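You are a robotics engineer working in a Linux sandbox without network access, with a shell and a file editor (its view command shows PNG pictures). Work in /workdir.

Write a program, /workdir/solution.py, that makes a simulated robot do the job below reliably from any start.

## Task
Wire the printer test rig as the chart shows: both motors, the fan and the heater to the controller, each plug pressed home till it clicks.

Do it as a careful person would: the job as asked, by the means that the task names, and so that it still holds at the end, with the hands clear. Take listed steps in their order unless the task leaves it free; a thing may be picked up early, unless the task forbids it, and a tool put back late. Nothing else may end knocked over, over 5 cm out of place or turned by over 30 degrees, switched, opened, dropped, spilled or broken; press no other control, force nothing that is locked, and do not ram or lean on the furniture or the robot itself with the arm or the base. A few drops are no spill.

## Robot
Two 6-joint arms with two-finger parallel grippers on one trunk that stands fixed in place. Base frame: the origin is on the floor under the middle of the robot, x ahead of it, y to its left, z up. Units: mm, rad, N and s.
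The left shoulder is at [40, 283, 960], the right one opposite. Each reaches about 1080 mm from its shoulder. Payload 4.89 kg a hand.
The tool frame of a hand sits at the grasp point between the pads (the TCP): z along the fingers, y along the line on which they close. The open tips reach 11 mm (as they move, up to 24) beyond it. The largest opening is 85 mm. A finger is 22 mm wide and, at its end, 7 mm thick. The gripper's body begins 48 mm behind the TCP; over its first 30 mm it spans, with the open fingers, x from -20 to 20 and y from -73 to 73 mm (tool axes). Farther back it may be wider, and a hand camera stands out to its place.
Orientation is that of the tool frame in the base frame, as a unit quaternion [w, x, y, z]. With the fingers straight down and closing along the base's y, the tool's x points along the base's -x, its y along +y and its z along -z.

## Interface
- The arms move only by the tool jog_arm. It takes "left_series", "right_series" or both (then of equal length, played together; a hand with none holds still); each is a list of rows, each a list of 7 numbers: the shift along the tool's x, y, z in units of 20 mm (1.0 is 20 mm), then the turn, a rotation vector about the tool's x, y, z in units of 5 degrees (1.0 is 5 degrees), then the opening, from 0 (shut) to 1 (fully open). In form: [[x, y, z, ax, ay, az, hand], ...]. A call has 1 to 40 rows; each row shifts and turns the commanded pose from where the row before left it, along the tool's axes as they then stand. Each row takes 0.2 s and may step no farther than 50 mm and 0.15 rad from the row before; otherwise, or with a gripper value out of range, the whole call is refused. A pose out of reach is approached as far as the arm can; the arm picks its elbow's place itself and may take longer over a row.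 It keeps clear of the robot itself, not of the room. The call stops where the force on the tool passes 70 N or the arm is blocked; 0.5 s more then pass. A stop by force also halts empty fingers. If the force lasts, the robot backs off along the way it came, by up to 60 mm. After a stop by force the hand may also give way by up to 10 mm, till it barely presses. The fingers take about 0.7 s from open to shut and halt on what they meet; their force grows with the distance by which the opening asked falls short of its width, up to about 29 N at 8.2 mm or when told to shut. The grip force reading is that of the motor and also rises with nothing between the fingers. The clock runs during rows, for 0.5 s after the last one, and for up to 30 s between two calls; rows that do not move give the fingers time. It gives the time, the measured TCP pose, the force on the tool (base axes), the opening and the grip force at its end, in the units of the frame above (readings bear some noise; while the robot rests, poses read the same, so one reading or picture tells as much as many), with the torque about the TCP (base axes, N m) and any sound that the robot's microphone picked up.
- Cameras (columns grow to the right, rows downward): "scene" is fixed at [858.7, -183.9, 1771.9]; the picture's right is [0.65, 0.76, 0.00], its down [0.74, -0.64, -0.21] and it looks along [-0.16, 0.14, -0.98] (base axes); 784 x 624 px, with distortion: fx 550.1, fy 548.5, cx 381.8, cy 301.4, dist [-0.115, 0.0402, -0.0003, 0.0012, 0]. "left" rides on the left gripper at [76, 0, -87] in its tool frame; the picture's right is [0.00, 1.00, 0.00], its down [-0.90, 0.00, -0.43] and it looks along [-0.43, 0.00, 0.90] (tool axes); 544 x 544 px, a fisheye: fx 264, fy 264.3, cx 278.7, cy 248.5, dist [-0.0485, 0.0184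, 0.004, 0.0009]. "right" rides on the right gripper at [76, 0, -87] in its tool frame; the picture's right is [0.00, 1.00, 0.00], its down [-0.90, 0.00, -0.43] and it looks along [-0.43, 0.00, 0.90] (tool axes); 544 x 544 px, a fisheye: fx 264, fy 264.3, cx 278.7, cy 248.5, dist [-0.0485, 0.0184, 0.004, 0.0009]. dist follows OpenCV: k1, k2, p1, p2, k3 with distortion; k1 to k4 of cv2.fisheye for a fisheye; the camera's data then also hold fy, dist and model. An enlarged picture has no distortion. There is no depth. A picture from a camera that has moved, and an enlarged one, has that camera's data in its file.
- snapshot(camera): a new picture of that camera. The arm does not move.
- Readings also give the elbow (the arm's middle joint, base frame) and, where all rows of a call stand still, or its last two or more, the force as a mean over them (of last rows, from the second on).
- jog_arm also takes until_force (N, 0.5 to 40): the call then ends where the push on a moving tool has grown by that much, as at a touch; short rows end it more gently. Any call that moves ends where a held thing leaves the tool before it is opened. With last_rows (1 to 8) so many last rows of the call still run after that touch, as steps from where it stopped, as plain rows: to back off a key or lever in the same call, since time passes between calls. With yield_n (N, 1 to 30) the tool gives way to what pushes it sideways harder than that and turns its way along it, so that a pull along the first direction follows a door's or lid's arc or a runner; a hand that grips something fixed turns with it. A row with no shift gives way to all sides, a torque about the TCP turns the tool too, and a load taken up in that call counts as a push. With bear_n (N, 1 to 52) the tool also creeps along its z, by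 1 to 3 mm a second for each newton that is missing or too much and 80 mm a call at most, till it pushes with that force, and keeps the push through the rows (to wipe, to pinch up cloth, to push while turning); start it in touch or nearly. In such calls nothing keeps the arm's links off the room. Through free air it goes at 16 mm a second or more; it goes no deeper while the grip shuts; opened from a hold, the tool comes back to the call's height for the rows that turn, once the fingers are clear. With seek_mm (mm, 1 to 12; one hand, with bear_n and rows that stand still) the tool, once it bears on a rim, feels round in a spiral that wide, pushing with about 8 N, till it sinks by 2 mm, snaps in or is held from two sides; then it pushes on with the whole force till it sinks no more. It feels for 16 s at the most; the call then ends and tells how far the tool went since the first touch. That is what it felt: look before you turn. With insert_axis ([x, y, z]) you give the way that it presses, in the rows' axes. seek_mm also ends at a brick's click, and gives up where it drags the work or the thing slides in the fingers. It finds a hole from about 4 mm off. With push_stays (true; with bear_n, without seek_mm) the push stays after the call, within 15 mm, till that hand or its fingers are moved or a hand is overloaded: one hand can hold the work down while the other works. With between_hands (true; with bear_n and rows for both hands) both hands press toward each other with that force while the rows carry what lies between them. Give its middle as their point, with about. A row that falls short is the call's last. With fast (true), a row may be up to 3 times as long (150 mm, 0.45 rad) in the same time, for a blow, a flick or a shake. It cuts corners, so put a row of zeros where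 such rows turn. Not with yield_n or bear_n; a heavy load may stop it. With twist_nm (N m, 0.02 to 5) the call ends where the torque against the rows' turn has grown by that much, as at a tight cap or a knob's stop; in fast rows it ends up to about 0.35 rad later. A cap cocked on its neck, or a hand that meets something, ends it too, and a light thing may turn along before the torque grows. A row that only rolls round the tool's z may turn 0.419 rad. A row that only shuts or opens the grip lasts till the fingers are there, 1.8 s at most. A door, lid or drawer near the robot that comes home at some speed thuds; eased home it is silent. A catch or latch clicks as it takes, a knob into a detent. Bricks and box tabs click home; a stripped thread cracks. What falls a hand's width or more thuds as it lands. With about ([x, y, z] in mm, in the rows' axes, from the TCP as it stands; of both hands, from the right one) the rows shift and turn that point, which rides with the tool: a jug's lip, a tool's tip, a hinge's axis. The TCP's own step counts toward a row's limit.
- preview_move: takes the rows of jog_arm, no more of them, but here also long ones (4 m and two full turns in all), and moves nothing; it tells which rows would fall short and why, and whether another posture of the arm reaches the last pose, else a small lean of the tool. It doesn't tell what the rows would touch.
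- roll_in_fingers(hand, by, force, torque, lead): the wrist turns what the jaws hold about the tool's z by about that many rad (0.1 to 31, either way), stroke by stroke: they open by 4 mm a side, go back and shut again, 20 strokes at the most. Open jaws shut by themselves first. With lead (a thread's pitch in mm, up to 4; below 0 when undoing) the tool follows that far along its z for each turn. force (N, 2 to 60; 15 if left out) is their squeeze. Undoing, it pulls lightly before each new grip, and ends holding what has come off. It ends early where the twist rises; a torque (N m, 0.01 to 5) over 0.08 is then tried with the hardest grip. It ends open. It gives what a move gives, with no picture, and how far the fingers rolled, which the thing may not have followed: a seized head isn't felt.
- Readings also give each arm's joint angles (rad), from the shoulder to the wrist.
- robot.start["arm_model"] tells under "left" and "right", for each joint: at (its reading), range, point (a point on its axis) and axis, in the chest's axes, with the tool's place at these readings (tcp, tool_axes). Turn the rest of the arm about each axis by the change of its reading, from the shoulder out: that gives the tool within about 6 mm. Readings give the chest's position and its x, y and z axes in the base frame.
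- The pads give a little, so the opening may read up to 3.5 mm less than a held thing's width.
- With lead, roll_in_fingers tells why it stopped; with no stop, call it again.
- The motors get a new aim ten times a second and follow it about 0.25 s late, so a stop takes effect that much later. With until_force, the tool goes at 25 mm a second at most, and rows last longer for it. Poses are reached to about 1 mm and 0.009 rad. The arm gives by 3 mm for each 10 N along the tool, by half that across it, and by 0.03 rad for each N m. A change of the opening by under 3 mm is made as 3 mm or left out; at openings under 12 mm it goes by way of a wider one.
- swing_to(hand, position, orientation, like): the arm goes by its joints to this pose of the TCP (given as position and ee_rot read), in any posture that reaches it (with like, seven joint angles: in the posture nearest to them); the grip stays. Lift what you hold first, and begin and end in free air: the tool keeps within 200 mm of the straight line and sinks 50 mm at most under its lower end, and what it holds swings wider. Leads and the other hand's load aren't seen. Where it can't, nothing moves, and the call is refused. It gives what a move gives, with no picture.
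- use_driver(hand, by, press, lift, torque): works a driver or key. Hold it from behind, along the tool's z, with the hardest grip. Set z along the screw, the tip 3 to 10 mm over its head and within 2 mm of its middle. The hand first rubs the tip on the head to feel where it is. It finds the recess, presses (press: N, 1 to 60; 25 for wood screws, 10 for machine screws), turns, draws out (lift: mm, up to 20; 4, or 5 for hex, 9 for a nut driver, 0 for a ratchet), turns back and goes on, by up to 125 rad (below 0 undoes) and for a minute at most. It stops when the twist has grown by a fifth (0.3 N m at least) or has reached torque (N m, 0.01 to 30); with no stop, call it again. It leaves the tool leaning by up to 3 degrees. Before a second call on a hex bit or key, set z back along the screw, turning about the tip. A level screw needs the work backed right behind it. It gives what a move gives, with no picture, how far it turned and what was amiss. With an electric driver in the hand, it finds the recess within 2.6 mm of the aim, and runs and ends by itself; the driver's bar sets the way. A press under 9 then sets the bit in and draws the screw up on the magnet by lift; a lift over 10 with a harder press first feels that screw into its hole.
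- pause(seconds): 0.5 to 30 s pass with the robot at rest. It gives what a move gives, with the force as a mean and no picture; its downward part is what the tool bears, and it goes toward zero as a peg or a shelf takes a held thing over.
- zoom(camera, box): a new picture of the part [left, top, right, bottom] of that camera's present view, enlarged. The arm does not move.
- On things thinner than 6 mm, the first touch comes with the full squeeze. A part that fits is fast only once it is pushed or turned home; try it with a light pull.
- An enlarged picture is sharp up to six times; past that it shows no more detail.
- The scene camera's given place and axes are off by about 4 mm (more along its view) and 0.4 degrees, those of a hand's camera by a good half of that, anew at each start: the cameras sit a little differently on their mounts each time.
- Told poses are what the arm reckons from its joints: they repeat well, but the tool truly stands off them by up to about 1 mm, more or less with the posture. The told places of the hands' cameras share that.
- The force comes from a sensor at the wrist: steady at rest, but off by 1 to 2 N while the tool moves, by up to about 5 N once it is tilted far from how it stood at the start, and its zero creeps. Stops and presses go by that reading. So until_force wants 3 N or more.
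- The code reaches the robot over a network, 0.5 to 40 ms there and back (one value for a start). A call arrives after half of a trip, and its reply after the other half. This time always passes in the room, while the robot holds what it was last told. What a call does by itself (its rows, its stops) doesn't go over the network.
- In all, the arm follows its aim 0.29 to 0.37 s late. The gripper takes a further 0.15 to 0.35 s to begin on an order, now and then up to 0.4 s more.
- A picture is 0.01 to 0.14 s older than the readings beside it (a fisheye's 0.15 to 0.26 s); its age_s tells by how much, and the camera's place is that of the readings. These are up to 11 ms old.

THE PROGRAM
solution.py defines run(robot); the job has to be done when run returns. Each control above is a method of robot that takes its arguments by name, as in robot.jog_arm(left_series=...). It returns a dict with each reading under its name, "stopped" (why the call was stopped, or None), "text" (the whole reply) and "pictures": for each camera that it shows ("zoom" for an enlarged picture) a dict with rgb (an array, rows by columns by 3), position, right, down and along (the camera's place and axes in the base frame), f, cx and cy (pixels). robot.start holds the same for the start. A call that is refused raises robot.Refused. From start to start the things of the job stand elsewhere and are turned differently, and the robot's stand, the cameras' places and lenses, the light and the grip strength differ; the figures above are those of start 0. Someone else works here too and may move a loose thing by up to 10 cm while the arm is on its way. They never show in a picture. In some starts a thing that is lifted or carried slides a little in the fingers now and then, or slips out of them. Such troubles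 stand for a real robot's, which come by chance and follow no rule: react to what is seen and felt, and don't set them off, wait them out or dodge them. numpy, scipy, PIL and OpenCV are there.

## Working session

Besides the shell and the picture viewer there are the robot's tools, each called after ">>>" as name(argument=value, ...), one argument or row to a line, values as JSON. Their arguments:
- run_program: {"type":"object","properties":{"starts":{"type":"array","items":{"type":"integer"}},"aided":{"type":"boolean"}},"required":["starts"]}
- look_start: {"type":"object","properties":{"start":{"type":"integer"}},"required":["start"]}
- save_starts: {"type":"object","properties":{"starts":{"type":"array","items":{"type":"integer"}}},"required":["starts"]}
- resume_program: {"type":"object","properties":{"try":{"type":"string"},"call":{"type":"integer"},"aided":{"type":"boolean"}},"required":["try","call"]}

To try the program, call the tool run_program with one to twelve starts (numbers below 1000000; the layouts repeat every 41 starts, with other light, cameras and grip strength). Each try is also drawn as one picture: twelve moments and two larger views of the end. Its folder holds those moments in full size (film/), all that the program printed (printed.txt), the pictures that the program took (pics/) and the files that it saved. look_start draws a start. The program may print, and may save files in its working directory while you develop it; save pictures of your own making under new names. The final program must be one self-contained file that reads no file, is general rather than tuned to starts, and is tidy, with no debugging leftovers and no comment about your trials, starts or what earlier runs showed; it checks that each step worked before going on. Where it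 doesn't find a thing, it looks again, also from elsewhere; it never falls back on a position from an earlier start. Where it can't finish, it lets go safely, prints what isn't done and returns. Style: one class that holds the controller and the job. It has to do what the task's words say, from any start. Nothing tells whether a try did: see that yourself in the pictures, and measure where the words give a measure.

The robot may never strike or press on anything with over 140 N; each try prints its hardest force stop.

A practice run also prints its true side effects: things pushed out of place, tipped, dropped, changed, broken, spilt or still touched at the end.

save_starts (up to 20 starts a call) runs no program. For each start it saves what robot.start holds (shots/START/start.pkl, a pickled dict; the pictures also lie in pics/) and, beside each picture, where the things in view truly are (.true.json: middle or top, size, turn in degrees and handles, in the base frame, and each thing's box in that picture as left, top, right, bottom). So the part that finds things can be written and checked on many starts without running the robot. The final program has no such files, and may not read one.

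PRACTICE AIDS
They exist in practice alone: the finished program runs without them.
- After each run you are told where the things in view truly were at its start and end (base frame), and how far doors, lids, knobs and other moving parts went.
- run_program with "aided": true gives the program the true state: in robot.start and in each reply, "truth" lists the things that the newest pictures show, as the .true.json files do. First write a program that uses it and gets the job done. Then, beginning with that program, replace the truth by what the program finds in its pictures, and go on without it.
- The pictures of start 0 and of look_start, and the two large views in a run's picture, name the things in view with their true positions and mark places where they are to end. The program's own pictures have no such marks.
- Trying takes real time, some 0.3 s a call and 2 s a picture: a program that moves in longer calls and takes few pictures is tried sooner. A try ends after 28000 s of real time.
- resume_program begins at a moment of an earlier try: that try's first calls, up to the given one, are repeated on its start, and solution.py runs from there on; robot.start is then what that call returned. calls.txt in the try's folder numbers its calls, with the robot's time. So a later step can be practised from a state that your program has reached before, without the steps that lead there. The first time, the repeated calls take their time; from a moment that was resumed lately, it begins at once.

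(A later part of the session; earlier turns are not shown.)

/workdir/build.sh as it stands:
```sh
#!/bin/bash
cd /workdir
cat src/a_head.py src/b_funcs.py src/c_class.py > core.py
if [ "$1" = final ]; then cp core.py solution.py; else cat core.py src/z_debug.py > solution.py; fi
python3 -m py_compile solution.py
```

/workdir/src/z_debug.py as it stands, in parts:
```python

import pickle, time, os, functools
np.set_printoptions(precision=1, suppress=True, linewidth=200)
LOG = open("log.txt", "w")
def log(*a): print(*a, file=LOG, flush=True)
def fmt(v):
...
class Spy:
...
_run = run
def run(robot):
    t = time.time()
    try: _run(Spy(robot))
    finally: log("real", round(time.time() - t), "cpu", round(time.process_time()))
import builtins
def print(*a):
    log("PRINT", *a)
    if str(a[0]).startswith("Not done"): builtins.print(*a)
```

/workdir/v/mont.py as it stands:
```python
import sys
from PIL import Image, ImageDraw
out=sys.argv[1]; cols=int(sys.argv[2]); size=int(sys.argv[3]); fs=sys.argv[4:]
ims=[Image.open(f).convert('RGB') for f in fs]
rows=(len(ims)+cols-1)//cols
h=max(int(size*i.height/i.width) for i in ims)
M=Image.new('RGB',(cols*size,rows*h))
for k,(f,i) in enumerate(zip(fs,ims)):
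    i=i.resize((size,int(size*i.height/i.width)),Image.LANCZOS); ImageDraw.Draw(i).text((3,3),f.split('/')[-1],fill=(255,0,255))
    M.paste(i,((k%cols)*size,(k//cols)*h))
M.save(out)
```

```bash
cd /workdir && sed -n 370,730p src/c_class.py
```

```text
        return [grid[leads_at(view, apply(pose, grid + 3 * UP), colours)] for colours in (own, set(COLOURS) - own)]

    def way_in(self, socket, cords):
        """Level shifts from the socket along which the held plug shoves other cords off it.

        The plug comes down at the first and ends at the last.
        """
        if np.sum(abs(cords).max(1) < 12) < 8:
            return [np.zeros(3)]
        pose, ways = self.socket_pose(socket), []
        low = self.over_seat(socket, PLUGS[self.kind]["nose"])

        def is_free(shift):
            return (self.room(shifted(low, shift), 16) > 0
                    and self.gap([pose[:3, 3] + shift + 14 * UP], 11) > 0)

        for angle, back in itertools.product(np.radians(range(0, 360, 30)), (5, 10, 15, 20, 25, 30)):
            way = pose[:3, :3] @ heading(angle)
            if is_free(-back * way):
                under = np.sum(abs(cords + back * heading(angle)).max(1) < 11)
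                beyond = max((far for far in (4, 8, 12) if is_free(far * way)), default=0)
                ways.append((under / 2 + back - beyond, len(ways), [-back * way, beyond * way, np.zeros(3)]))
        return min(ways)[2] if ways else [np.zeros(3)]

    def anchor(self, device):
        """Where the cord leaves the lead's seated plug, if it has one."""
        for socket in self.seated:
            if socket[0] == device:
                return apply(self.socket_pose(socket), (0, 0, 34))
        return None

    def free_spots(self, socket, present, direction, trail):
        """Yields poses on the bench from which a plug is easy to take, best first.

        The plug is now at the present place and points in the given direction. It is held
        by the cord at the distance trail behind its middle.
        """
        device = socket[0]
        bench, step, anchor = self.on_bench(0, -170, 4), 3.0, self.anchor(device)
        grid = plane_grid(400, 160, step)
        clutter = leads_at(self.overview, apply(bench, grid), set(COLOURS) - {self.colours[device]})
        patch, spots = plane_grid(45, 33, step).reshape(-1, 3) - (10, 0, 0), []
        for x, y, angle in itertools.product(range(-280, 281, 40), (50, 15, -20, -55), np.radians(range(0, 360, 30))):
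            spot = pose_of((x, y, 3), angle * UP)
            plug = bench @ spot @ pose_along((12, 0, 0), (1, 0, 0), UP)
            middle, end = middle_of(plug), apply(plug, (0, 0, -12 - trail))
            outward = (middle - (self.socket_pose(socket)[:3, 3] if anchor is None else anchor)) * (1, 1, 0)
            if y - trail * np.sin(angle) < -80 or (
                    anchor is not None and np.linalg.norm(end - anchor) > CORD_LENGTH - trail - 30):
                continue
            cells = (apply(spot, patch) - grid[0, 0]) / step
            cost = (40 * map_coordinates(clutter * 1.0, [cells[:, 1], cells[:, 0]], order=1).mean()
                    + abs(np.linalg.norm(outward) - 230) / 80 + np.linalg.norm(middle - present) / 300
                    - (unit(outward) + 0.7 * direction) @ plug[:3, 2]
                    + sum(np.linalg.norm(middle - used) < 50 for used in self.used_spots))
            spots.append((cost, len(spots), plug))
        for _, _, plug in sorted(spots)[:150]:
            if all(self.plan_grasp(socket, plug @ pose_of(turn=(turn, 0, 0)), most=2.5) for turn in (0, -0.3, 0.3)):
                yield plug

    def plan_relocation(self, socket, rough):
        """The tool's poses to pinch a plug's cord and to lay the plug in a free place."""
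        own, views = {self.colours[socket[0]]}, []
        x, y, _ = self.place_of(rough @ pose_of((0, 0, -40)))
        bench = self.on_bench(x, y, CORD_RADIUS)
        for facing, lean in ((270, -8), (270, -35), (180, -35)):
            self.aim(bench[:3, 3], 290, np.radians(facing), np.radians(lean))
            views.append(self.look(bench[:3, 3], 130))
        space = apply(bench, np.vstack([plane_grid(130, 130, 2.0) + z * UP for z in range(0, 64, 3)]))
        cord = carve(views, space, own)
        holds = cord_holds(cord, carve(views, space, set(COLOURS) - own), middle_of(rough)) if len(cord) else []
        tried = 0
        for point, axis, trail in holds:
            angle = np.arctan2(axis[1], axis[0])
            tips = point - min(8.0, point[2] - bench[2, 3] + CORD_RADIUS) * UP
            pinch = self.reachable_tips(tips, angle + np.radians((0, 180, 25, 205, -25, 155)), CORD_OPENING)
            tried += pinch is not None
            if pinch is None or tried > 6:
                continue
            for spot in itertools.islice(self.free_spots(socket, middle_of(rough), axis, trail), 8):
                turn = np.arctan2(np.cross(axis, spot[:3, 2])[2], axis @ spot[:3, 2])
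                laid = pose_of(apply(spot, (0, 0, -12 - trail)), turn * UP) @ shifted(pinch, -tips)
                height = np.clip(trail + 35, 70, 140)
                way = [shifted(laid, ahead * spot[:3, 2] + up * UP)
                       for ahead, up in ((0.5 * trail, height), (0.2 * trail + 10, 0.3 * height), (0, 0))]
                if all(self.room(pose, RELEASE_OPENING) > 0 for pose in way):
                    self.used_spots.append(middle_of(spot))
                    return pinch, height, way
        raise Setback("the cord of an awkward plug cannot be reached")

    def relocate(self, socket, rough):
        """Takes a plug that lies awkwardly by its cord and lays it down in a free place."""
        pinch, height, way = self.plan_relocation(socket, rough)
        self.opening = CORD_OPENING
        self.move(shifted(pinch, 50 * UP))
        self.follow([shifted(pinch, 6 * UP)], step=15)
        self.follow([shifted(pinch, -2 * UP)], step=1.5, until_force=3)
        self.set_fingers(0)
        self.shift(height * UP, step=10, until_force=7)
        self.move(way[0], step=10, until_force=8)
        self.follow(way[1:], step=10, until_force=7)
        self.set_fingers(RELEASE_OPENING)
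        self.shift(70 * UP)

    # Handling plugs

    def seat_pose(self, socket, held, crosswise):
        """The tool's pose with a held plug home in the socket; None where the hand has no room."""
        if DEVICES[socket[0]]["kind"] == "round":
            sides = range(270, 179, -10)
        else:
            sides = (270, 90) if crosswise else (180, 0)
        for side in np.radians(sides):
            pose = self.socket_pose(socket) @ pose_along((0, 0, 0), -UP, heading(side)) @ np.linalg.inv(held)
            if (min(self.room(shifted(pose, rise * UP), RELEASE_OPENING) for rise in (2, 85)) > 0
                    and self.solve(pose) is not None and self.solve(pose)[2] > 0.35):
                return pose
        return None

    def plan_grasp(self, socket, plug, view=None, most=np.inf):
        """The tool's pose, the plug's pose in it and the opening for the best grip; None for none.

        A view tells what lies beside the plug; most limits how far the grip may be from the best.
        """
        kind = DEVICES[socket[0]]["kind"]
        if kind == "flat":
            plug = max((plug @ pose_of(turn=k * np.pi / 2 * UP) for k in range(4)), key=lambda p: p[2, 0])
        else:
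            plug = pose_along(plug[:3, 3], plug[:3, 2], UP)
        cord, body = (np.inf, np.inf) if view is None else finger_room(view, plug)
        choices = sorted((abs(slant - 35) / 8 + abs(skew) / 2.5 + abs(bank) / 6 + height - 1.5, slant, skew, bank, height)
                         for slant in (25, 30, 35, 40, 45, 50, 55) for skew in (0, -4, 4, -8, 8)
                         for bank in (0, -3, 3, -6, 6) for height in (1.5, 3.0, 5.0)[:3 if kind == "flat" else 2])
        for cost, slant, skew, bank, height in choices:
            opening = 2 * PLUGS[kind]["half"][1] + 7 + 0.7 * abs(skew)
            if cost > most or body < opening / 2 + 14 or cord < (opening / 2 + 8 if height < 5 else 12):
                continue
            held = plug_in_tool(kind, np.radians(slant), height)
            twist = pose_of((0, 0, -14), np.radians((skew, 0, bank))) @ pose_of((0, 0, 14))
            pose = plug @ twist @ np.linalg.inv(held)
            if (all(self.room(shifted(pose, rise * UP), opening) > 0 for rise in (0, 30, 70))
                    and self.seat_pose(socket, held, False) is not None):
                return pose, held, opening
        return None

    def grip(self, kind, held):
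        """Shuts the fingers on a plug that is expected at that pose in the tool frame."""
        self.set_fingers(0)
        width, (narrow, wide) = self.reading["right_gripper_width"], PLUGS[kind]["half"]
        if not 2 * narrow - 2 < width < 2 * wide + 1.2:
            raise Setback(f"the fingers closed to {width} mm")
        self.kind, self.gripped, self.held, self.crosswise = kind, held, held, False

    def take(self, device, plug, grasp):
        """Grips a lying plug and lifts it."""
        colour, kind = self.colours[device], DEVICES[device]["kind"]
        pose, held, self.opening = grasp
        self.move(shifted(pose, 30 * UP))
        seen, matched = fit_plug([self.look(middle_of(plug), 32)], colour, kind, plug,
                                 (0.1, 3, 3, 0.1, 0.003, 0.003))
        if matched < 0.45:
            raise Setback("the plug is no longer where it was")
        correction = seen @ np.linalg.inv(plug)
        pose = correction @ pose
        self.awkward = True
        self.follow([shifted(pose, 20 * UP), shifted(pose, 6 * UP)], step=10, until_force=6)
        self.follow([pose], step=2, until_force=4)
        if self.tool()[2, 3] - pose[2, 3] > 3:
            raise Setback("something is in the fingers' way")
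        self.grip(kind, held)
        self.awkward = False
        self.shift(70 * UP, step=15)
        self.check_hold()

    def check_hold(self):
        """Measures how the plug sits between the fingers now."""
        if self.reading["right_gripper_width"] < 9:
            raise Setback("the plug slipped out")
        guess = self.tool() @ self.gripped
        pose, roll, strength = fit_held(self.look(middle_of(guess), 32), self.kind, guess)
        held = np.linalg.inv(self.tool()) @ pose
        front = apply(np.linalg.inv(held), [(x, 0, PAD_REACH) for x in (-PAD_HALF_WIDTH, PAD_HALF_WIDTH)])[:, 2].max()
        if strength < 0.4 or not -13 < front < -1.2:
            raise Setback("the plug sits badly in the fingers")
        self.held, self.crosswise = held, self.kind == "flat" and roll > 0

    def carry(self, goal):
        self.move(goal, step=18)

    def fetch(self, socket):
        """Finds a loose plug of the lead that belongs in the socket and picks it up."""
        device = socket[0]
        first, awkward, self.awkward = self.anchor(device) is None, self.awkward, False
        for found in self.search(device):
            if first:
                found.sort(key=lambda plug: -self.place_of(plug)[1])
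            for rough in () if awkward else found:
                view, plug = self.measure(device, rough)
                grasp = None if plug is None else self.plan_grasp(socket, plug, view)
                if grasp:
                    return self.take(device, plug, grasp)
            if found:
                self.relocate(socket, found[0])
                raise Setback("the plug lay awkwardly and was moved")
        raise Setback("no loose plug of that lead is to be seen")

    def over_seat(self, socket, height):
        seat = self.seat_pose(socket, self.held, self.crosswise)
        if seat is None:
            raise Setback("the hand has no room at the socket")
        return shifted(seat, height * UP)

    def clicked(self):
        return any("snap" in sound for sound in self.sounds)

    def press(self, home, nose, most):
        """Presses down step by step till it clicks or resists; tells whether the nose is in.

        home is the tool's height with the plug home; nose is None for a plug that is in already.
        The hand gives way to sideways pushes.
        """
        rest, load, touch, inside, self.sounds = self.force(), np.zeros(3), None, nose is None, []
        for depth in (4, *[2] * 5, *[2.5] * 8):
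            self.shift(0.12 * load * (1, 1, 0) - depth * UP, step=1.5)
            load, height = self.force() - rest, self.tool()[2, 3] - home
            if touch is None and load[2] > 2.5:
                touch = height
            inside = inside or (touch is not None and touch - height > 1.6 and height < nose - 2)
            if self.clicked() or height < -2 or load[2] > (most if inside else 11.5):
                break
        self.shift(load * (0.1, 0.1, 1 / STIFFNESS), step=3)
        return inside

    def press_from_behind(self, socket, height):
        """Presses on the back of a plug that stands in its socket, with a finger each side of the cord."""
        back = apply(self.socket_pose(socket), (0, 0, PLUGS[DEVICES[socket[0]]["kind"]]["body"]))
        pose = self.reachable_tips(back + (height + 4) * UP, np.radians((90, 0, 45)), RELEASE_OPENING)
        if pose is None:
            raise Setback("the hand has no room at the socket")
        self.opening = RELEASE_OPENING
        self.move(shifted(pose, 50 * UP))
        self.follow([pose], step=10, until_force=6)
        self.set_fingers(8.5)
        self.press(pose[2, 3] - height - 4, None, 27)
        self.let_go()

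    def let_go(self):
        self.gripped = None
        self.set_fingers(RELEASE_OPENING)
        back = self.tool() @ pose_of((0, 0, -45))
        self.follow([back, shifted(back, 60 * UP - 50 * self.rig[:3, 1])], step=15)

    def insert(self, socket, cords):
        """Stands the held plug over the socket, presses it in and lets go of it."""
        nose, way = PLUGS[self.kind]["nose"], self.way_in(socket, cords)
        self.carry(shifted(self.over_seat(socket, 70), way[0] - 90 * self.rig[:3, 1]))
        self.carry(shifted(self.over_seat(socket, 70), way[0]))
        for distance, direction in TRIALS:
            self.follow([shifted(self.over_seat(socket, nose + 8), way[0])], step=15)
            self.check_hold()
            seat = shifted(self.over_seat(socket, 0), distance * heading(np.radians(direction)))
            if np.linalg.norm(difference(self.tool(), seat)[3:]) > 0.5:
                raise Setback("the plug has turned in the fingers")
            self.follow([shifted(seat, (nose + 6) * UP + way[0]),
                         *(shifted(seat, (nose + 1.5) * UP + shift) for shift in way)], step=4)
            inside = self.press(seat[2, 3], nose, 20)
            height = self.tool()[2, 3] - seat[2, 3]
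            if self.clicked() and height < 2.2:
                return self.let_go()
            if inside and not self.clicked():
                self.let_go()
                return self.press_from_behind(socket, max(height, 3.0))
            self.shift((nose + 3 - height) * UP, step=3)
            if self.clicked():
                raise Setback("something lies under the plug")
        raise Setback("the plug does not go in")

    def lay_down(self, socket):
        """Lays the held plug on the bench."""
        plug = self.tool() @ self.gripped
        spot = next(self.free_spots(socket, middle_of(plug), np.zeros(3), 0), None)
        if spot is None:
            raise Setback("no place for the plug")
        self.used_spots.append(middle_of(spot))
        pose = spot @ np.linalg.inv(self.gripped)
        self.carry(shifted(pose, 60 * UP))
        self.follow([shifted(pose, UP)], step=5, until_force=4)

    def recover(self, socket):
        """Puts down what the hand may hold, opens it and draws it back."""
        try:
            if self.gripped is not None and self.reading["right_gripper_width"] > 9:
                self.shift(40 * UP, step=10)
                self.lay_down(socket)
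        except (Setback, self.robot.Refused) as setback:
            print(f"Putting down: {setback}")
            self.shift(-200 * UP, step=10, until_force=4)
        self.gripped = None
        self.set_fingers(RELEASE_OPENING)
        self.shift(70 * UP, step=20)

    # The job

    def connect(self, socket):
        """Gets the right plug into a socket, till it clicks."""
        own, others = self.cords_on(socket)
        height = self.standing_height(socket) if np.sum(abs(own).max(1) < 11) > 130 else None
        if height is None:
            self.fetch(socket)
            self.insert(socket, others)
        else:
            self.press_from_behind(socket, height)
        if not self.clicked() and not self.is_home(socket):
            raise Setback("the plug did not click")
        self.seated.add(socket)

    def is_home(self, socket):
        height = self.standing_height(socket)
        return height is not None and height < 2.2

    def attempt(self, tries, step, socket=None):
        """Does a step, afresh after each setback."""
        for _ in range(tries):
            try:
                return step(socket) if socket else step()
            except (Setback, self.robot.Refused) as setback:
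                print(f"{' '.join(socket or ('setting up',))}: {setback}")
                self.recover(socket)

    def inspect(self, socket):
        if not self.is_home(socket):
            self.seated.discard(socket)

    def do_job(self):
        self.park_left_arm()
        self.attempt(2, self.locate_rig)
        if self.rig is not None:
            self.attempt(2, self.balance_white)
            self.attempt(2, self.read_chart)
        for _ in range(3 if self.colours else 0):
            for socket in SOCKETS:
                if socket not in self.seated:
                    self.attempt(7, self.connect, socket)
            for socket in sorted(self.seated):
                self.attempt(2, self.inspect, socket)
            if len(self.seated) == len(SOCKETS):
                break
        self.shift(max(0.0, 1000 - self.tool()[2, 3]) * UP)
        for device, end in SOCKETS:
            if (device, end) not in self.seated:
                print(f"Not done: the {device} lead is not plugged in at its {end} end.")


def run(robot):
    RigWirer(robot).do_job()
```

```bash
cd /workdir && python3 - <<'E'
s=open('src/z_debug.py').read()
s=s.replace("import pickle, time, os, functools\n","import pickle, time, os, functools, builtins, traceback\n")
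s=s.replace("def log(*a): print(*a, file=LOG, flush=True)","def log(*a): builtins.print(*a, file=LOG, flush=True)")
s=s.replace("""    try: _run(Spy(robot))
    finally""","""    try: _run(Spy(robot))
    except Exception as e:
        log(traceback.format_exc()); builtins.print("CRASH", repr(e)[:200])
    finally""")
s=s.replace("import builtins\ndef print","def print")
open('src/z_debug.py','w').write(s)
E
./build.sh; cat v/ins.py; ls runs | tail -5
```

```text
import sys,re
# one line per attempt
for d in sys.argv[1:]:
    print('==',d)
    L=open(d+'/log.txt').read().split('\n'); cur=None; out=[]; ctx=''; hs=[]; pic=''
    for l in L:
        if l.startswith('> connect'):
            if cur: print(cur,' '.join(out))
            cur=re.sub(r'[\[\]]| motor|troller|ice','',l[10:]); out=[]
        m=re.search(r'pic v(\d+)',l)
        if m: pic=m.group(1)
        m=re.match(r'< cords_on (\d+)',l)
        if m and int(m.group(1))>=8: out.append(f'cover{m.group(1)}@{pic}')
        for k in ('sweep','relocate','lay_down','press_from_behind','draw_clear'):
            if l.startswith('> '+k): out.append(k.upper()+'#'+l.split('#')[-1])
        if l.startswith('> measure'): out.append('m')
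        if l.startswith('> take'): out.append('take')
        m=re.match(r'< fit_held .*,([-\d.]+),([-\d.]+)\]',l)
        if m: out.append(f"h{pic}:{m.group(2)[1:]}"+('x' if float(m.group(1))>1.5 else ''))
        m=re.match(r'< press (\w+)',l)
        if m: out.append('in' if m.group(1)=='True' else 'RIM')
        m=re.match(r'< standing_height (\S+)',l)
        if m: out.append('sh'+m.group(1)[:4])
        m=re.search(r'heard: (\w+)',l)
        if m: out.append(m.group(1).upper() if m.group(1)!='snap' else '*')
        if l.startswith('! connect'): out.append('!'+l[18:100])
        if l.startswith('real'): out.append(l)
    print(cur,' '.join(out))
016_start5
017_start15
017_start3
017_start5
017_start6
```

>>> run_program(
  starts=[3],
  aided=true,
)

```text
start 3: the program ran to its end; ended at 585 s after 398 calls; force stops 0; side effects: none; picture: runs/018_start3/film.png
truly, at the start (base frame, mm): red lead middle [450.0, -98.0, 743.0]; red plug middle [357.0, -163.0, 747.0], turned 23.0 degrees; red plug middle [340.0, -122.0, 747.0], turned 32.0 degrees; green lead middle [339.0, 33.0, 743.0]; green plug middle [271.0, 71.0, 747.0], turned -22.0 degrees; green plug middle [267.0, 115.0, 747.0], turned 85.0 degrees; blue lead middle [794.0, -188.0, 742.0]; blue plug middle [905.0, -189.0, 746.0], turned 149.0 degrees; blue plug middle [897.0, -146.0, 746.0], turned -164.0 degrees; yellow lead middle [737.0, -68.0, 742.0]; yellow plug middle [848.0, -54.0, 746.0], turned -145.0 degrees; yellow plug middle [834.0, -12.0, 746.0], turned -167.0 degrees; wiring chart middle [710.0, 331.0, 873.0], turned -2.0 degrees
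truly, at the end (base frame, mm): red lead middle [497.0, 132.0, 849.0]; red plug middle [570.0, 82.0, 790.0], turned 1.0 degrees; red plug middle [395.0, 82.0, 791.0], turned 0.0 degrees; green lead middle [564.0, 113.0, 810.0]; green plug middle [480.0, 82.0, 791.0], turned 0.0 degrees; green plug middle [610.0, 82.0, 791.0], turned 0.0 degrees; blue lead middle [726.0, 45.0, 797.0]; blue plug middle [650.0, 82.0, 792.0], turned -150.0 degrees; blue plug middle [780.0, 81.0, 793.0], turned -120.0 degrees; yellow lead middle [777.0, 135.0, 854.0]; yellow plug middle [690.0, 82.0, 792.0], turned -178.0 degrees; yellow plug middle [865.0, 82.0, 792.0], turned -61.0 degrees; wiring chart middle [710.0, 331.0, 873.0], turned -2.0 degrees
```

```bash
cd /workdir && python3 v/ins.py runs/018_start3 | cut -c1-230; cat runs/018_start3/printed.txt | head
```

```text
== runs/018_start3
Y,dev #29 m m take h017:.65 h018:.68 RIM h019:.69 RIM h020:.69 RIM h021:.67 * in
Y,con #97 m RELOCATE#106 !'the plug lay awkwardly and was moved')
Y,con #126 m take h032:.62 h033:.61 * in
X,dev #161 m take h038:.66 h039:.69 * in
X,con #196 m take h044:.65 h045:.59 * in
fan,dev #231 m take h050:.61 h051:.65 * in
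fan,con #267 m take h056:.64 h057:.64 * in
heater,dev #301 m take h063:.52 h064:.52 * in
heater,con #339 cover104@065 m take h069:.61 h070:.56 * in sh0.25 sh0.26 sh0.14 sh0.46 sh1.16 sh0.38 sh0.75 sh0.50 real 696 cpu 44
```

>>> run_program(
  starts=[5,15,6,10,1,2],
  aided=true,
)

```text
start 5: the program ran to its end; ended at 1352 s after 896 calls; force stops 0; side effects: none; picture: runs/019_start5/film.png
truly, at the start (base frame, mm): red lead middle [427.0, -252.0, 743.0]; red plug middle [316.0, -229.0, 747.0], turned -23.0 degrees; red plug middle [333.0, -189.0, 747.0], turned -14.0 degrees; green lead middle [375.0, -96.0, 743.0]; green plug middle [262.0, -96.0, 747.0], turned -18.0 degrees; green plug middle [271.0, -53.0, 747.0], turned -1.0 degrees; blue lead middle [719.0, -212.0, 742.0]; blue plug middle [823.0, -251.0, 746.0], turned 128.0 degrees; blue plug middle [831.0, -208.0, 746.0], turned 175.0 degrees; yellow lead middle [809.0, -101.0, 742.0]; yellow plug middle [908.0, -148.0, 746.0], turned -176.0 degrees; yellow plug middle [921.0, -106.0, 746.0], turned 154.0 degrees; wiring chart middle [632.0, 242.0, 873.0], turned -2.0 degrees
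truly, at the end (base frame, mm): red lead middle [493.0, 15.0, 872.0]; red plug middle [570.0, -18.0, 791.0], turned 0.0 degrees; red plug middle [395.0, -18.0, 790.0], turned -1.0 degrees; green lead middle [528.0, -52.0, 816.0]; green plug middle [610.0, -18.0, 790.0], turned -180.0 degrees; green plug middle [479.0, -18.0, 791.0], turned 0.0 degrees; blue lead middle [711.0, 45.0, 829.0]; blue plug middle [650.0, -18.0, 792.0], turned -154.0 degrees; blue plug middle [780.0, -18.0, 792.0], turned -90.0 degrees; yellow lead middle [760.0, -14.0, 805.0]; yellow plug middle [690.0, -18.0, 792.0], turned -150.0 degrees; yellow plug middle [865.0, -19.0, 792.0], turned -90.0 degrees; wiring chart middle [632.0, 242.0, 873.0], turned -2.0 degrees

start 15: the program ran to its end; ended at 1328 s after 962 calls; force stops 0; side effects: none; picture: runs/019_start15/film.png
truly, at the start (base frame, mm): red lead middle [359.0, -1.0, 743.0]; red plug middle [249.0, -27.0, 747.0], turned 5.0 degrees; red plug middle [248.0, 17.0, 747.0], turned 9.0 degrees; green lead middle [343.0, 32.0, 746.0]; green plug middle [272.0, 62.0, 747.0], turned 128.0 degrees; green plug middle [264.0, 105.0, 747.0], turned 101.0 degrees; blue lead middle [787.0, -201.0, 742.0]; blue plug middle [896.0, -179.0, 746.0], turned -86.0 degrees; blue plug middle [879.0, -138.0, 746.0], turned -99.0 degrees; yellow lead middle [846.0, -58.0, 742.0]; yellow plug middle [956.0, -72.0, 746.0], turned -160.0 degrees; yellow plug middle [953.0, -28.0, 746.0], turned 179.0 degrees; wiring chart middle [678.0, 341.0, 873.0], turned -3.0 degrees
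truly, at the end (base frame, mm): red lead middle [495.0, 68.0, 810.0]; red plug middle [570.0, 82.0, 791.0], turned 180.0 degrees; red plug middle [395.0, 82.0, 790.0], turned 0.0 degrees; green lead middle [512.0, 47.0, 780.0]; green plug middle [480.0, 82.0, 791.0], turned 1.0 degrees; green plug middle [476.0, 116.0, 759.0], turned -5.0 degrees; blue lead middle [740.0, 57.0, 802.0]; blue plug middle [650.0, 81.0, 793.0], turned -121.0 degrees; blue plug middle [780.0, 82.0, 792.0], turned -91.0 degrees; yellow lead middle [775.0, 140.0, 839.0]; yellow plug middle [690.0, 82.0, 792.0], turned -147.0 degrees; yellow plug middle [865.0, 82.0, 792.0], turned -117.0 degrees; wiring chart middle [678.0, 341.0, 873.0], turned -3.0 degrees
Not done: the Y motor lead is not plugged in at its controller end.

start 6: the program ran to its end; ended at 690 s after 452 calls; force stops 0; side effects: none; picture: runs/019_start6/film.png
truly, at the start (base frame, mm): red lead middle [583.0, -127.0, 743.0]; red plug middle [484.0, -180.0, 747.0], turned 16.0 degrees; red plug middle [471.0, -138.0, 747.0], turned 25.0 degrees; green lead middle [455.0, 21.0, 743.0]; green plug middle [364.0, -3.0, 747.0], turned 13.0 degrees; green plug middle [342.0, 35.0, 747.0], turned 70.0 degrees; blue lead middle [810.0, -175.0, 742.0]; blue plug middle [920.0, -194.0, 746.0], turned 139.0 degrees; blue plug middle [919.0, -150.0, 746.0], turned -174.0 degrees; yellow lead middle [791.0, -97.0, 742.0]; yellow plug middle [895.0, -58.0, 746.0], turned -132.0 degrees; yellow plug middle [872.0, -21.0, 746.0], turned -154.0 degrees; wiring chart middle [717.0, 328.0, 873.0], turned 1.0 degrees
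truly, at the end (base frame, mm): red lead middle [574.0, 67.0, 813.0]; red plug middle [620.0, 82.0, 791.0], turned 0.0 degrees; red plug middle [445.0, 82.0, 791.0], turned 0.0 degrees; green lead middle [620.0, 50.0, 796.0]; green plug middle [660.0, 82.0, 790.0], turned -1.0 degrees; green plug middle [530.0, 82.0, 791.0], turned 0.0 degrees; blue lead middle [760.0, 142.0, 824.0]; blue plug middle [700.0, 82.0, 792.0], turned -164.0 degrees; blue plug middle [830.0, 82.0, 792.0], turned -87.0 degrees; yellow lead middle [849.0, 82.0, 808.0]; yellow plug middle [740.0, 82.0, 792.0], turned 150.0 degrees; yellow plug middle [915.0, 82.0, 792.0], turned -101.0 degrees; wiring chart middle [717.0, 328.0, 873.0], turned 1.0 degrees

start 10: the program ran to its end; ended at 1581 s after 1263 calls; force stops 0; side effects: none; picture: runs/019_start10/film.png
truly, at the start (base frame, mm): red lead middle [478.0, -34.0, 743.0]; red plug middle [369.0, -63.0, 747.0], turned 3.0 degrees; red plug middle [366.0, -19.0, 747.0], turned 12.0 degrees; green lead middle [591.0, 97.0, 743.0]; green plug middle [503.0, 33.0, 747.0], turned 28.0 degrees; green plug middle [479.0, 70.0, 747.0], turned 68.0 degrees; blue lead middle [843.0, 2.0, 742.0]; blue plug middle [943.0, -47.0, 746.0], turned 124.0 degrees; blue plug middle [954.0, -4.0, 746.0], turned 171.0 degrees; yellow lead middle [923.0, 110.0, 743.0]; yellow plug middle [1007.0, 126.0, 746.0], turned -13.0 degrees; yellow plug middle [1014.0, 169.0, 746.0], turned -102.0 degrees; wiring chart middle [773.0, 440.0, 873.0], turned -6.0 degrees
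truly, at the end (base frame, mm): red lead middle [543.0, 213.0, 873.0]; red plug middle [620.0, 182.0, 790.0], turned 1.0 degrees; red plug middle [445.0, 182.0, 791.0], turned 0.0 degrees; green lead middle [605.0, 238.0, 815.0]; green plug middle [660.0, 182.0, 790.0], turned 180.0 degrees; green plug middle [530.0, 182.0, 790.0], turned 1.0 degrees; blue lead middle [758.0, 240.0, 816.0]; blue plug middle [700.0, 182.0, 792.0], turned -150.0 degrees; blue plug middle [830.0, 182.0, 792.0], turned -90.0 degrees; yellow lead middle [923.0, 110.0, 743.0]; yellow plug middle [1007.0, 126.0, 746.0], turned -13.0 degrees; yellow plug middle [1014.0, 169.0, 746.0], turned -102.0 degrees; wiring chart middle [773.0, 440.0, 873.0], turned -6.0 degrees
Not done: the heater lead is not plugged in at its device end.
Not done: the heater lead is not plugged in at its controller end.

start 1: the program ran to its end; ended at 1222 s after 805 calls; force stops 0; side effects: none; picture: runs/019_start1/film.png
truly, at the start (base frame, mm): red lead middle [461.0, -211.0, 743.0]; red plug middle [371.0, -269.0, 747.0], turned 26.0 degrees; red plug middle [347.0, -232.0, 747.0], turned 73.0 degrees; green lead middle [576.0, -178.0, 743.0]; green plug middle [469.0, -142.0, 747.0], turned -39.0 degrees; green plug middle [492.0, -104.0, 747.0], turned -20.0 degrees; blue lead middle [850.0, -268.0, 742.0]; blue plug middle [961.0, -273.0, 746.0], turned 147.0 degrees; blue plug middle [955.0, -230.0, 746.0], turned -166.0 degrees; yellow lead middle [836.0, -108.0, 742.0]; yellow plug middle [933.0, -163.0, 746.0], turned 178.0 degrees; yellow plug middle [947.0, -121.0, 746.0], turned 156.0 degrees; wiring chart middle [709.0, 233.0, 873.0], turned 2.0 degrees
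truly, at the end (base frame, mm): red lead middle [534.0, 23.0, 834.0]; red plug middle [445.0, -18.0, 790.0], turned 0.0 degrees; red plug middle [620.0, -18.0, 791.0], turned 0.0 degrees; green lead middle [630.0, -25.0, 811.0]; green plug middle [660.0, -18.0, 790.0], turned 0.0 degrees; green plug middle [529.0, -18.0, 791.0], turned 0.0 degrees; blue lead middle [788.0, -45.0, 800.0]; blue plug middle [700.0, -18.0, 792.0], turned -150.0 degrees; blue plug middle [830.0, -18.0, 793.0], turned -90.0 degrees; yellow lead middle [821.0, -35.0, 811.0]; yellow plug middle [740.0, -18.0, 792.0], turned -177.0 degrees; yellow plug middle [915.0, -18.0, 792.0], turned -86.0 degrees; wiring chart middle [709.0, 233.0, 873.0], turned 2.0 degrees

start 2: the program ran to its end; ended at 702 s after 467 calls; force stops 0; side effects: none; picture: runs/019_start2/film.png
truly, at the start (base frame, mm): red lead middle [366.0, -177.0, 743.0]; red plug middle [261.0, -136.0, 747.0], turned -32.0 degrees; red plug middle [285.0, -99.0, 747.0], turned -24.0 degrees; green lead middle [502.0, 1.0, 743.0]; green plug middle [405.0, -52.0, 747.0], turned 19.0 degrees; green plug middle [387.0, -12.0, 747.0], turned 46.0 degrees; blue lead middle [880.0, -94.0, 742.0]; blue plug middle [971.0, -157.0, 746.0], turned 147.0 degrees; blue plug middle [989.0, -119.0, 746.0], turned -44.0 degrees; yellow lead middle [885.0, -47.0, 744.0]; yellow plug middle [998.0, -32.0, 746.0], turned 22.0 degrees; yellow plug middle [978.0, 9.0, 746.0], turned 142.0 degrees; wiring chart middle [613.0, 334.0, 873.0], turned -1.0 degrees
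truly, at the end (base frame, mm): red lead middle [481.0, 46.0, 828.0]; red plug middle [571.0, 82.0, 792.0], turned 0.0 degrees; red plug middle [395.0, 82.0, 790.0], turned 180.0 degrees; green lead middle [554.0, 137.0, 814.0]; green plug middle [610.0, 82.0, 790.0], turned 180.0 degrees; green plug middle [480.0, 82.0, 791.0], turned 0.0 degrees; blue lead middle [698.0, 87.0, 816.0]; blue plug middle [651.0, 81.0, 794.0], turned -149.0 degrees; blue plug middle [780.0, 82.0, 792.0], turned -89.0 degrees; yellow lead middle [761.0, 80.0, 804.0]; yellow plug middle [690.0, 81.0, 793.0], turned -150.0 degrees; yellow plug middle [865.0, 81.0, 792.0], turned -89.0 degrees; wiring chart middle [613.0, 334.0, 873.0], turned -1.0 degrees
```

```bash
cd /workdir && python3 v/ins.py runs/019_start{5,15,6} | cut -c1-230
```

```text
== runs/019_start5
Y,dev #29 m take h015:.60 h016:.64 * in
Y,con #64 m RELOCATE#76 !'the plug lay awkwardly and was moved')
Y,con #96 m RELOCATE#108 !'the plug lay awkwardly and was moved')
Y,con #128 m take h035:.61 h036:.63 * in
X,dev #163 POP THUD m take h041:.59 h042:.69 * in
X,con #198 m take h047:.64 h048:.64 * in
fan,dev #233 m take h053:.59 h054:.69 * in
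fan,con #267 m take h059:.62 h060:.61 * in
heater,dev #301 m take h065:.58 h066:.66 * in
heater,con #335 m take h071:.61 h072:.68 * in sh0.18 sh0.39 sh0.59 sh0.97 sh0.71 sh0.69 sh0.65
Y,con #399 m RELOCATE#411 !'the plug lay awkwardly and was moved')
Y,con #431 m RELOCATE#443 !'the plug lay awkwardly and was moved')
Y,con #463 m RELOCATE#475 !'the plug lay awkwardly and was moved')
Y,con #495 m RELOCATE#507 !'the plug lay awkwardly and was moved')
Y,con #527 m RELOCATE#539 !'the plug lay awkwardly and was moved')
Y,con #559 m RELOCATE#571 !'the plug lay awkwardly and was moved')
Y,con #591 m RELOCATE#603 !'the plug lay awkwardly and was moved') sh0.30 sh0.58 sh0.73 sh0.84 sh0.93 sh0.73 sh0.61
Y,con #644 m RELOCATE#656 !'the plug lay awkwardly and was moved')
Y,con #676 m RELOCATE#688 !'the plug lay awkwardly and was moved')
Y,con #708 m RELOCATE#720 !'the plug lay awkwardly and was moved')
Y,con #740 m RELOCATE#752 !'the plug lay awkwardly and was moved')
Y,con #772 m RELOCATE#784 !'the plug lay awkwardly and was moved')
Y,con #804 m RELOCATE#816 !'the plug lay awkwardly and was moved')
Y,con #836 m take h185:.57x h186:.58x * in sh0.37 sh0.44 sh0.30 sh0.53 sh0.80 sh0.66 sh0.66 sh1.31 real 1258 cpu 64
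== runs/019_start15
Y,dev #29 m take h015:.67 h016:.70 RIM h017:.71 RIM h018:.70 in PRESS_FROM_BEHIND#83 in !'the plug did not click')
Y,dev #107 m take h026:.66 h027:.70 * in
Y,con #142 m RELOCATE#157 !'the cord of an awkward plug cannot be reached')
Y,con #168 m RELOCATE#183 !'the cord of an awkward plug cannot be reached')
Y,con #194 m RELOCATE#209 !'the cord of an awkward plug cannot be reached')
Y,con #220 m RELOCATE#235 !'the cord of an awkward plug cannot be reached')
Y,con #246 m RELOCATE#261 !'the cord of an awkward plug cannot be reached')
Y,con #272 m RELOCATE#287 !'the cord of an awkward plug cannot be reached')
Y,con #298 m RELOCATE#313 !'the cord of an awkward plug cannot be reached')
X,dev #324 m take h088:.70 h089:.71 * in
X,con #359 m take h095:.74x h096:.71x * in
fan,dev #397 m take h101:.63 h102:.71 * in
fan,con #431 m take h107:.65 h108:.57 * in
heater,dev #465 m take h113:.55 h114:.54 * in
heater,con #500 cover108@115 m take h119:.58 h120:.62 * in sh-0.6 sh-0.3 sh-0.3 sh0.32 sh-0.1 sh0.12 sh-0.4
Y,con #555 m RELOCATE#570 !'the cord of an awkward plug cannot be reached')
Y,con #581 m RELOCATE#596 !'the cord of an awkward plug cannot be reached')
Y,con #607 m RELOCATE#622 !'the cord of an awkward plug cannot be reached')
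Y,con #633 m RELOCATE#648 !'the cord of an awkward plug cannot be reached')
Y,con #659 m RELOCATE#674 !'the cord of an awkward plug cannot be reached')
Y,con #685 m RELOCATE#700 !'the cord of an awkward plug cannot be reached')
Y,con #711 m RELOCATE#726 !'the cord of an awkward plug cannot be reached') sh-0.4 sh-0.1 sh-0.1 sh0.12 sh-0.0 sh0.20 sh-0.1
Y,con #758 m RELOCATE#773 !'the cord of an awkward plug cannot be reached')
Y,con #784 m RELOCATE#799 !'the cord of an awkward plug cannot be reached')
Y,con #810 m RELOCATE#825 !'the cord of an awkward plug cannot be reached')
Y,con #836 m RELOCATE#851 !'the cord of an awkward plug cannot be reached')
Y,con #862 m RELOCATE#877 !'the cord of an awkward plug cannot be reached')
Y,con #888 m RELOCATE#903 !'the cord of an awkward plug cannot be reached')
Y,con #914 m RELOCATE#929 !'the cord of an awkward plug cannot be reached') sh-0.5 sh-0.5 sh-0.2 sh0.20 sh-0.4 sh0.08 sh-0.3 real 1143 cpu 68
== runs/019_start6
Y,dev #29 m take h015:.64 h016:.67 * in
Y,con #64 m take h021:.56 h022:.55 RIM h023:.57 RIM h024:.57 RIM h025:.60 * in
X,dev #131 m take h030:.64 h031:.69 * in
X,con #166 m take h036:.64 h037:.70 !'the hand has no room at the socket') LAY_DOWN#190
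X,con #194 m take h043:.63 h044:.67 * in
fan,dev #232 m take h049:.57 h050:.62 * in
fan,con #266 m take h055:.63 h056:.60 * in
heater,dev #300 m take h061:.58 h062:.63 * in
heater,con #335 m RELOCATE#344 !'the plug lay awkwardly and was moved')
heater,con #364 m RELOCATE#373 !'the plug lay awkwardly and was moved')
heater,con #393 m take h079:.62 h080:.63 * in sh-0.5 sh-0.3 sh-1.2 sh0.18 sh0.44 sh0.23 sh0.68 sh0.26 real 613 cpu 44
```

```bash
cd /workdir && python3 v/ins.py runs/019_start{10,1,2} | cut -c1-230
```

```text
== runs/019_start10
Y,dev #29 m take h015:.62 h016:.69 * in
Y,con #65 m take h021:.57x h022:.52x * in
X,dev #101 m take h027:.64 h028:.69 * in
X,con #136 m take h033:.63 h034:.60 * in
fan,dev #172 m take h039:.61 h040:.68 * in
fan,con #207 m take h045:.61 h046:.64 * in
heater,dev #242 m m RELOCATE#254 !'the cord of an awkward plug cannot be reached')
heater,dev #265 m m RELOCATE#277 !'the cord of an awkward plug cannot be reached')
heater,dev #288 m m RELOCATE#300 !'the cord of an awkward plug cannot be reached')
heater,dev #311 m m RELOCATE#323 !'the cord of an awkward plug cannot be reached')
heater,dev #334 m m RELOCATE#346 !'the cord of an awkward plug cannot be reached')
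heater,dev #357 m m RELOCATE#369 !'the cord of an awkward plug cannot be reached')
heater,dev #380 m m RELOCATE#392 !'the cord of an awkward plug cannot be reached')
heater,con #403 m m RELOCATE#415 !'the cord of an awkward plug cannot be reached')
heater,con #426 m m RELOCATE#438 !'the cord of an awkward plug cannot be reached')
heater,con #449 m m RELOCATE#461 !'the cord of an awkward plug cannot be reached')
heater,con #472 m m RELOCATE#484 !'the cord of an awkward plug cannot be reached')
heater,con #495 m m RELOCATE#507 !'the cord of an awkward plug cannot be reached')
heater,con #518 m m RELOCATE#530 !'the cord of an awkward plug cannot be reached')
heater,con #541 m m RELOCATE#553 !'the cord of an awkward plug cannot be reached') sh-0.4 sh-0.0 sh-0.1 sh-0.4 sh0.48 sh0.10
heater,dev #582 m m RELOCATE#594 !'the cord of an awkward plug cannot be reached')
heater,dev #605 m m RELOCATE#617 !'the cord of an awkward plug cannot be reached')
heater,dev #628 m m RELOCATE#640 !'the cord of an awkward plug cannot be reached')
heater,dev #651 m m RELOCATE#663 !'the cord of an awkward plug cannot be reached')
heater,dev #674 m m RELOCATE#686 !'the cord of an awkward plug cannot be reached')
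heater,dev #697 m m RELOCATE#709 !'the cord of an awkward plug cannot be reached')
heater,dev #720 m m RELOCATE#732 !'the cord of an awkward plug cannot be reached')
heater,con #743 m m RELOCATE#755 !'the cord of an awkward plug cannot be reached')
heater,con #766 m m RELOCATE#778 !'the cord of an awkward plug cannot be reached')
heater,con #789 m m RELOCATE#801 !'the cord of an awkward plug cannot be reached')
heater,con #812 m m RELOCATE#824 !'the cord of an awkward plug cannot be reached')
heater,con #835 m m RELOCATE#847 !'the cord of an awkward plug cannot be reached')
heater,con #858 m m RELOCATE#870 !'the cord of an awkward plug cannot be reached')
heater,con #881 m m RELOCATE#893 !'the cord of an awkward plug cannot be reached') sh-0.4 sh-0.4 sh-0.3 sh-0.4 sh0.41 sh0.40
heater,dev #922 m m RELOCATE#934 !'the cord of an awkward plug cannot be reached')
heater,dev #945 m m RELOCATE#957 !'the cord of an awkward plug cannot be reached')
heater,dev #968 m m RELOCATE#980 !'the cord of an awkward plug cannot be reached')
heater,dev #991 m m RELOCATE#1003 !'the cord of an awkward plug cannot be reached')
heater,dev #1014 m m RELOCATE#1026 !'the cord of an awkward plug cannot be reached')
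heater,dev #1037 m m RELOCATE#1049 !'the cord of an awkward plug cannot be reached')
heater,dev #1060 m m RELOCATE#1072 !'the cord of an awkward plug cannot be reached')
heater,con #1083 m m RELOCATE#1095 !'the cord of an awkward plug cannot be reached')
heater,con #1106 m m RELOCATE#1118 !'the cord of an awkward plug cannot be reached')
heater,con #1129 m m RELOCATE#1141 !'the cord of an awkward plug cannot be reached')
heater,con #1152 m m RELOCATE#1164 !'the cord of an awkward plug cannot be reached')
heater,con #1175 m m RELOCATE#1187 !'the cord of an awkward plug cannot be reached')
heater,con #1198 m m RELOCATE#1210 !'the cord of an awkward plug cannot be reached')
heater,con #1221 m m RELOCATE#1233 !'the cord of an awkward plug cannot be reached') sh-0.3 sh-0.1 sh-0.4 sh-0.0 sh0.52 sh0.20 real 1356 cpu 65
== runs/019_start1
Y,dev #29 m take h015:.62 h016:.69 * in
Y,con #64 m take h021:.62 h022:.64 * in
X,dev #99 POP THUD m m take h028:.64 h029:.69 * in
X,con #137 m RELOCATE#149 !'the plug lay awkwardly and was moved')
X,con #169 m take h041:.61 h042:.63 * in
fan,dev #204 m take h047:.61 h048:.67 * in
fan,con #239 m take h053:.63 h054:.63 * in
heater,dev #273 m take h059:.55 h060:.59 * in
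heater,con #308 cover87@061 m take h065:.61 h066:.65 * in sh0.03 sh0.07 sh0.45 sh0.59 sh0.51 sh0.58 sh0.25
Y,con #372 m RELOCATE#384 !'the plug lay awkwardly and was moved')
Y,con #404 m RELOCATE#416 !'the plug lay awkwardly and was moved')
Y,con #436 m RELOCATE#448 !'the plug lay awkwardly and was moved')
Y,con #468 m RELOCATE#480 !'the plug lay awkwardly and was moved')
Y,con #500 m RELOCATE#512 !'the plug lay awkwardly and was moved')
Y,con #532 m RELOCATE#544 !'the plug lay awkwardly and was moved')
Y,con #564 m RELOCATE#576 !'the plug lay awkwardly and was moved') sh0.12 sh0.40 sh0.52 sh0.71 sh0.51 sh0.46 sh0.13
Y,con #617 m RELOCATE#629 !'the plug lay awkwardly and was moved')
Y,con #649 m RELOCATE#661 !'the plug lay awkwardly and was moved')
Y,con #681 m RELOCATE#693 !'the plug lay awkwardly and was moved')
Y,con #713 m RELOCATE#725 !'the plug lay awkwardly and was moved')
Y,con #745 m take h165:.62 h166:.56 * in sh-0.0 sh-0.0 sh0.09 sh0.52 sh0.63 sh0.34 sh0.41 sh0.38 real 1292 cpu 60
== runs/019_start2
Y,dev #29 m take h015:.65 h016:.68 * in
Y,con #64 m take h021:.59x h022:.61x * in
X,dev #99 m take h027:.65 h028:.68 * in
X,con #134 m take h033:.63 h034:.60 * in
fan,dev #169 POP m take h039:.63 h040:.68 * in
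fan,con #203 m take h045:.59 h046:.62 * in
heater,dev #237 m take h051:.56 h052:.62 * in
heater,con #272 m take h057:.60 h058:.66 * in sh1.29 sh-0.3 sh-0.4 sh0.25 sh0.02 sh0.10 sh-0.0
X,dev #337 m RELOCATE#349 !'the plug lay awkwardly and was moved')
X,dev #369 m m RELOCATE#384 !'the plug lay awkwardly and was moved')
X,dev #404 m take h089:.59x h090:.64x * in sh1.37 sh-0.1 sh-0.3 sh-0.4 sh1.35 sh0.16 sh0.27 sh0.32 real 679 cpu 41
```

```bash
cd /workdir && for s in 5 1 2; do grep -n -B14 -A3 "pop" runs/019_start$s/log.txt | cut -c1-200 | head -30; echo; done
```

```text
223-    154 t238.3 P[593.4 -17.5 821.1]z[ 57   1 -82]x[-82   0 -57] F [-0.2 -2.   4.6] w 16.0 26.8 
224-    155 t239.3 P[593.5 -17.7 820.1]z[ 57   0 -82]x[-82   0 -57] F [-0.8 -2.9  5.6] w 16.0 26.6 
225-    156 t240.3 P[593.4 -17.8 817.6]z[ 57   0 -82]x[-82   0 -57] F [-0.6 -2.5  3.9] w 16.0 26.9 
226-    157 t241.2 P[593.1 -17.7 817.1]z[ 57   0 -82]x[-82   0 -57] F [-1.7 -3.4  7.8] w 16.0 27.0 
227-    158 t242.2 P[593.1 -17.7 816.6]z[ 57   0 -82]x[-82   0 -57] F [-1.8 -3.7 10.4] w 16.0 27.1 
228-    159 t243.2 P[593.  -17.8 815.3]z[ 57   0 -82]x[-82   0 -57] F [-2.2 -4.1 14.1] w 16.0 27.2 
229-    160 t244.2 P[592.9 -17.9 811.1]z[ 57   1 -82]x[-82   0 -57] F [-1.9 -3.6 11.6] w 16.0 26.2  heard: snap
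230-    161 t245.2 P[593.2 -18.  811.3]z[ 57   1 -82]x[-82   0 -57] F [ 1.8 -0.3 -0.6] w 16.0 26.8 
231-< press True
232-> let_go #161
233-    162 t247.4 P[593.1 -18.  811.3]z[ 57   1 -82]x[-82   0 -57] F [-0.9 -2.7  0.1] w 25.9 0.0 
234-    163 t250.0 P[567.  -68.6 908.5]z[ 57   0 -82]x[-82   0 -57] F [-1.6 -2.3 -3.5] w 25.9 0.1 
235-> connect [X motor,device] #163
236-> cords_on [X motor,device] #163
237:    164 t253.7 P[394.7   0.7 936.7]z[  0  15 -99]x[  0 -99 -15] F [ 1.4 -1.1 -0.7] w 25.9 0.0  heard: pop
238-    pic v037_cords_on
239-< cords_on 0 0
240-> fetch [X motor,device] #166

125-    90 t132.0 P[641.5 -17.7 820.7]z[ 59   0 -81]x[-81   0 -59] F [1.4 0.  3.2] w 16.0 35.6 
126-    91 t133.1 P[641.6 -17.8 819.6]z[ 59   0 -81]x[-81   0 -59] F [ 0.8 -0.2  5.2] w 16.0 35.4 
127-    92 t134.1 P[641.6 -17.8 817.1]z[ 59   0 -81]x[-81   0 -59] F [ 1.5 -0.1  3.6] w 16.0 35.9 
128-    93 t135.1 P[641.7 -17.8 816.5]z[ 59   0 -81]x[-81   0 -59] F [ 0.8 -0.3  6.7] w 16.0 35.8 
129-    94 t136.2 P[641.5 -17.8 815.7]z[ 59   0 -81]x[-81   0 -59] F [ 0.6 -0.7  9.4] w 16.0 36.0 
130-    95 t137.2 P[641.4 -17.7 815. ]z[ 60   0 -80]x[-80   0 -60] F [ 2.5 -0.3 12.2] w 16.0 36.1 
131-    96 t138.2 P[641.4 -17.7 810.7]z[ 59   0 -81]x[-81   0 -59] F [ 1.3 -0.3  9.2] w 16.0 35.4  heard: snap
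132-    97 t139.3 P[641.6 -17.7 810.8]z[ 59   0 -81]x[-81   0 -59] F [2.1 0.6 2.7] w 16.0 36.2 
133-< press True
134-> let_go #97
135-    98 t141.1 P[641.5 -17.7 810.5]z[ 58  -1 -81]x[-81   0 -58] F [ 1.4  0.3 -0.3] w 25.9 0.1 
136-    99 t143.8 P[615.5 -68.7 906.2]z[ 58   0 -81]x[-81  -1 -58] F [ 1.3  0.4 -2.1] w 25.6 0.0 
137-> connect [X motor,device] #99
138-> cords_on [X motor,device] #99
139:    100 t147.4 P[443.2   0.3 934.7]z[  0  14 -99]x[  1 -99 -14] F [ 0.2  0.1 -1.5] w 25.6 0.1  heard: pop
140-    pic v023_cords_on
141-< cords_on 0 0
142-> fetch [X motor,device] #102

231-    160 t233.5 P[552.   82.1 821.3]z[ 60   0 -80]x[-80   0 -60] F [-1.3 -0.4  5.1] w 16.0 39.9 
232-    161 t234.5 P[552.3  82.  820.4]z[ 60   0 -80]x[-80   0 -60] F [-0.5 -0.5  6.7] w 16.0 39.5 
233-    162 t235.6 P[552.2  81.7 817.5]z[ 60   0 -80]x[-80   0 -60] F [-0.3  0.   5.5] w 16.0 39.8 
234-    163 t236.7 P[552.1  81.8 817.1]z[ 60   0 -80]x[-80   0 -60] F [-0.8 -0.5  7.8] w 16.0 39.7 
235-    164 t237.7 P[552.1  82.  815.9]z[ 60   0 -80]x[-80   0 -60] F [-1.8 -0.7 11.4] w 16.0 39.9 
236-    165 t238.8 P[552.   81.9 815.2]z[ 60   0 -80]x[-80   0 -60] F [-2.2 -1.5 15.2] w 16.0 39.9 
237-    166 t239.9 P[551.9  81.9 811. ]z[ 60   0 -80]x[-80   0 -60] F [-1.2 -1.2 10.3] w 16.0 40.2  heard: snap
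238-    167 t240.9 P[552.1  81.8 811.1]z[ 59   0 -80]x[-80   0 -59] F [0.  0.1 2.8] w 16.0 40.1 
239-< press True
240-> let_go #167
241-    168 t242.8 P[551.7  81.1 810.9]z[ 59   0 -80]x[-80   0 -59] F [-0.4  0.4  1.3] w 25.6 0.2 
242-    169 t245.5 P[525.5  31.5 903.2]z[ 60  -1 -80]x[-80  -1 -60] F [ 0.3  1.2 -9.6] w 25.6 0.0 
243-> connect [fan,device] #169
244-> cords_on [fan,device] #169
245:    170 t249.2 P[779.6  99.8 937.9]z[  0  15 -99]x[  0 -99 -15] F [0.8 0.7 0.3] w 25.6 0.0  heard: pop
246-    pic v035_cords_on
247-< cords_on 0 0
248-> fetch [fan,device] #172
```

```bash
cd /workdir && python3 v/mont.py /tmp/m.png 3 520 runs/019_start5/d/v036*.png runs/019_start5/d/v037*.png runs/019_start1/d/v022*.png runs/019_start1/d/v023*.png runs/019_start2/d/v034*.png runs/019_start2/d/v035*.png; cat v/harness.py; ls runs/019_start2 runs/019_start2/film
```

```text
import pickle
np.set_printoptions(precision=1, suppress=True, linewidth=200)
def bare(robot, rig, err=None):
    w = RigWirer.__new__(RigWirer)
    w.robot, w.reading, w.sounds, w.opening, w.steady = robot, robot.start, [], 0.0, False
    w.foot = np.array([60., -420., 960.]); w.rig = rig; w.seated = set(); w.white = np.ones(3); w.mount_error = np.eye(4)
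    return w
def show(w, tag=""):
    print(tag, w.tool()[:3, 3], (w.tool()[:3, 2] * 100).round(1), "F", w.force(), "w", w.reading["right_gripper_width"], w.sounds, (w.reading["stopped"] or "")[:60]); w.sounds = []
runs/019_start2:
calls.txt
d
film
film.png
log.txt
pics
printed.txt
solution.py

runs/019_start2/film:
00_0s.png
01_23s.png
02_62s.png
03_89s.png
04_128s.png
05_161s.png
06_228s.png
07_284s.png
08_396s.png
09_496s.png
10_649s.png
11_702s.png
```

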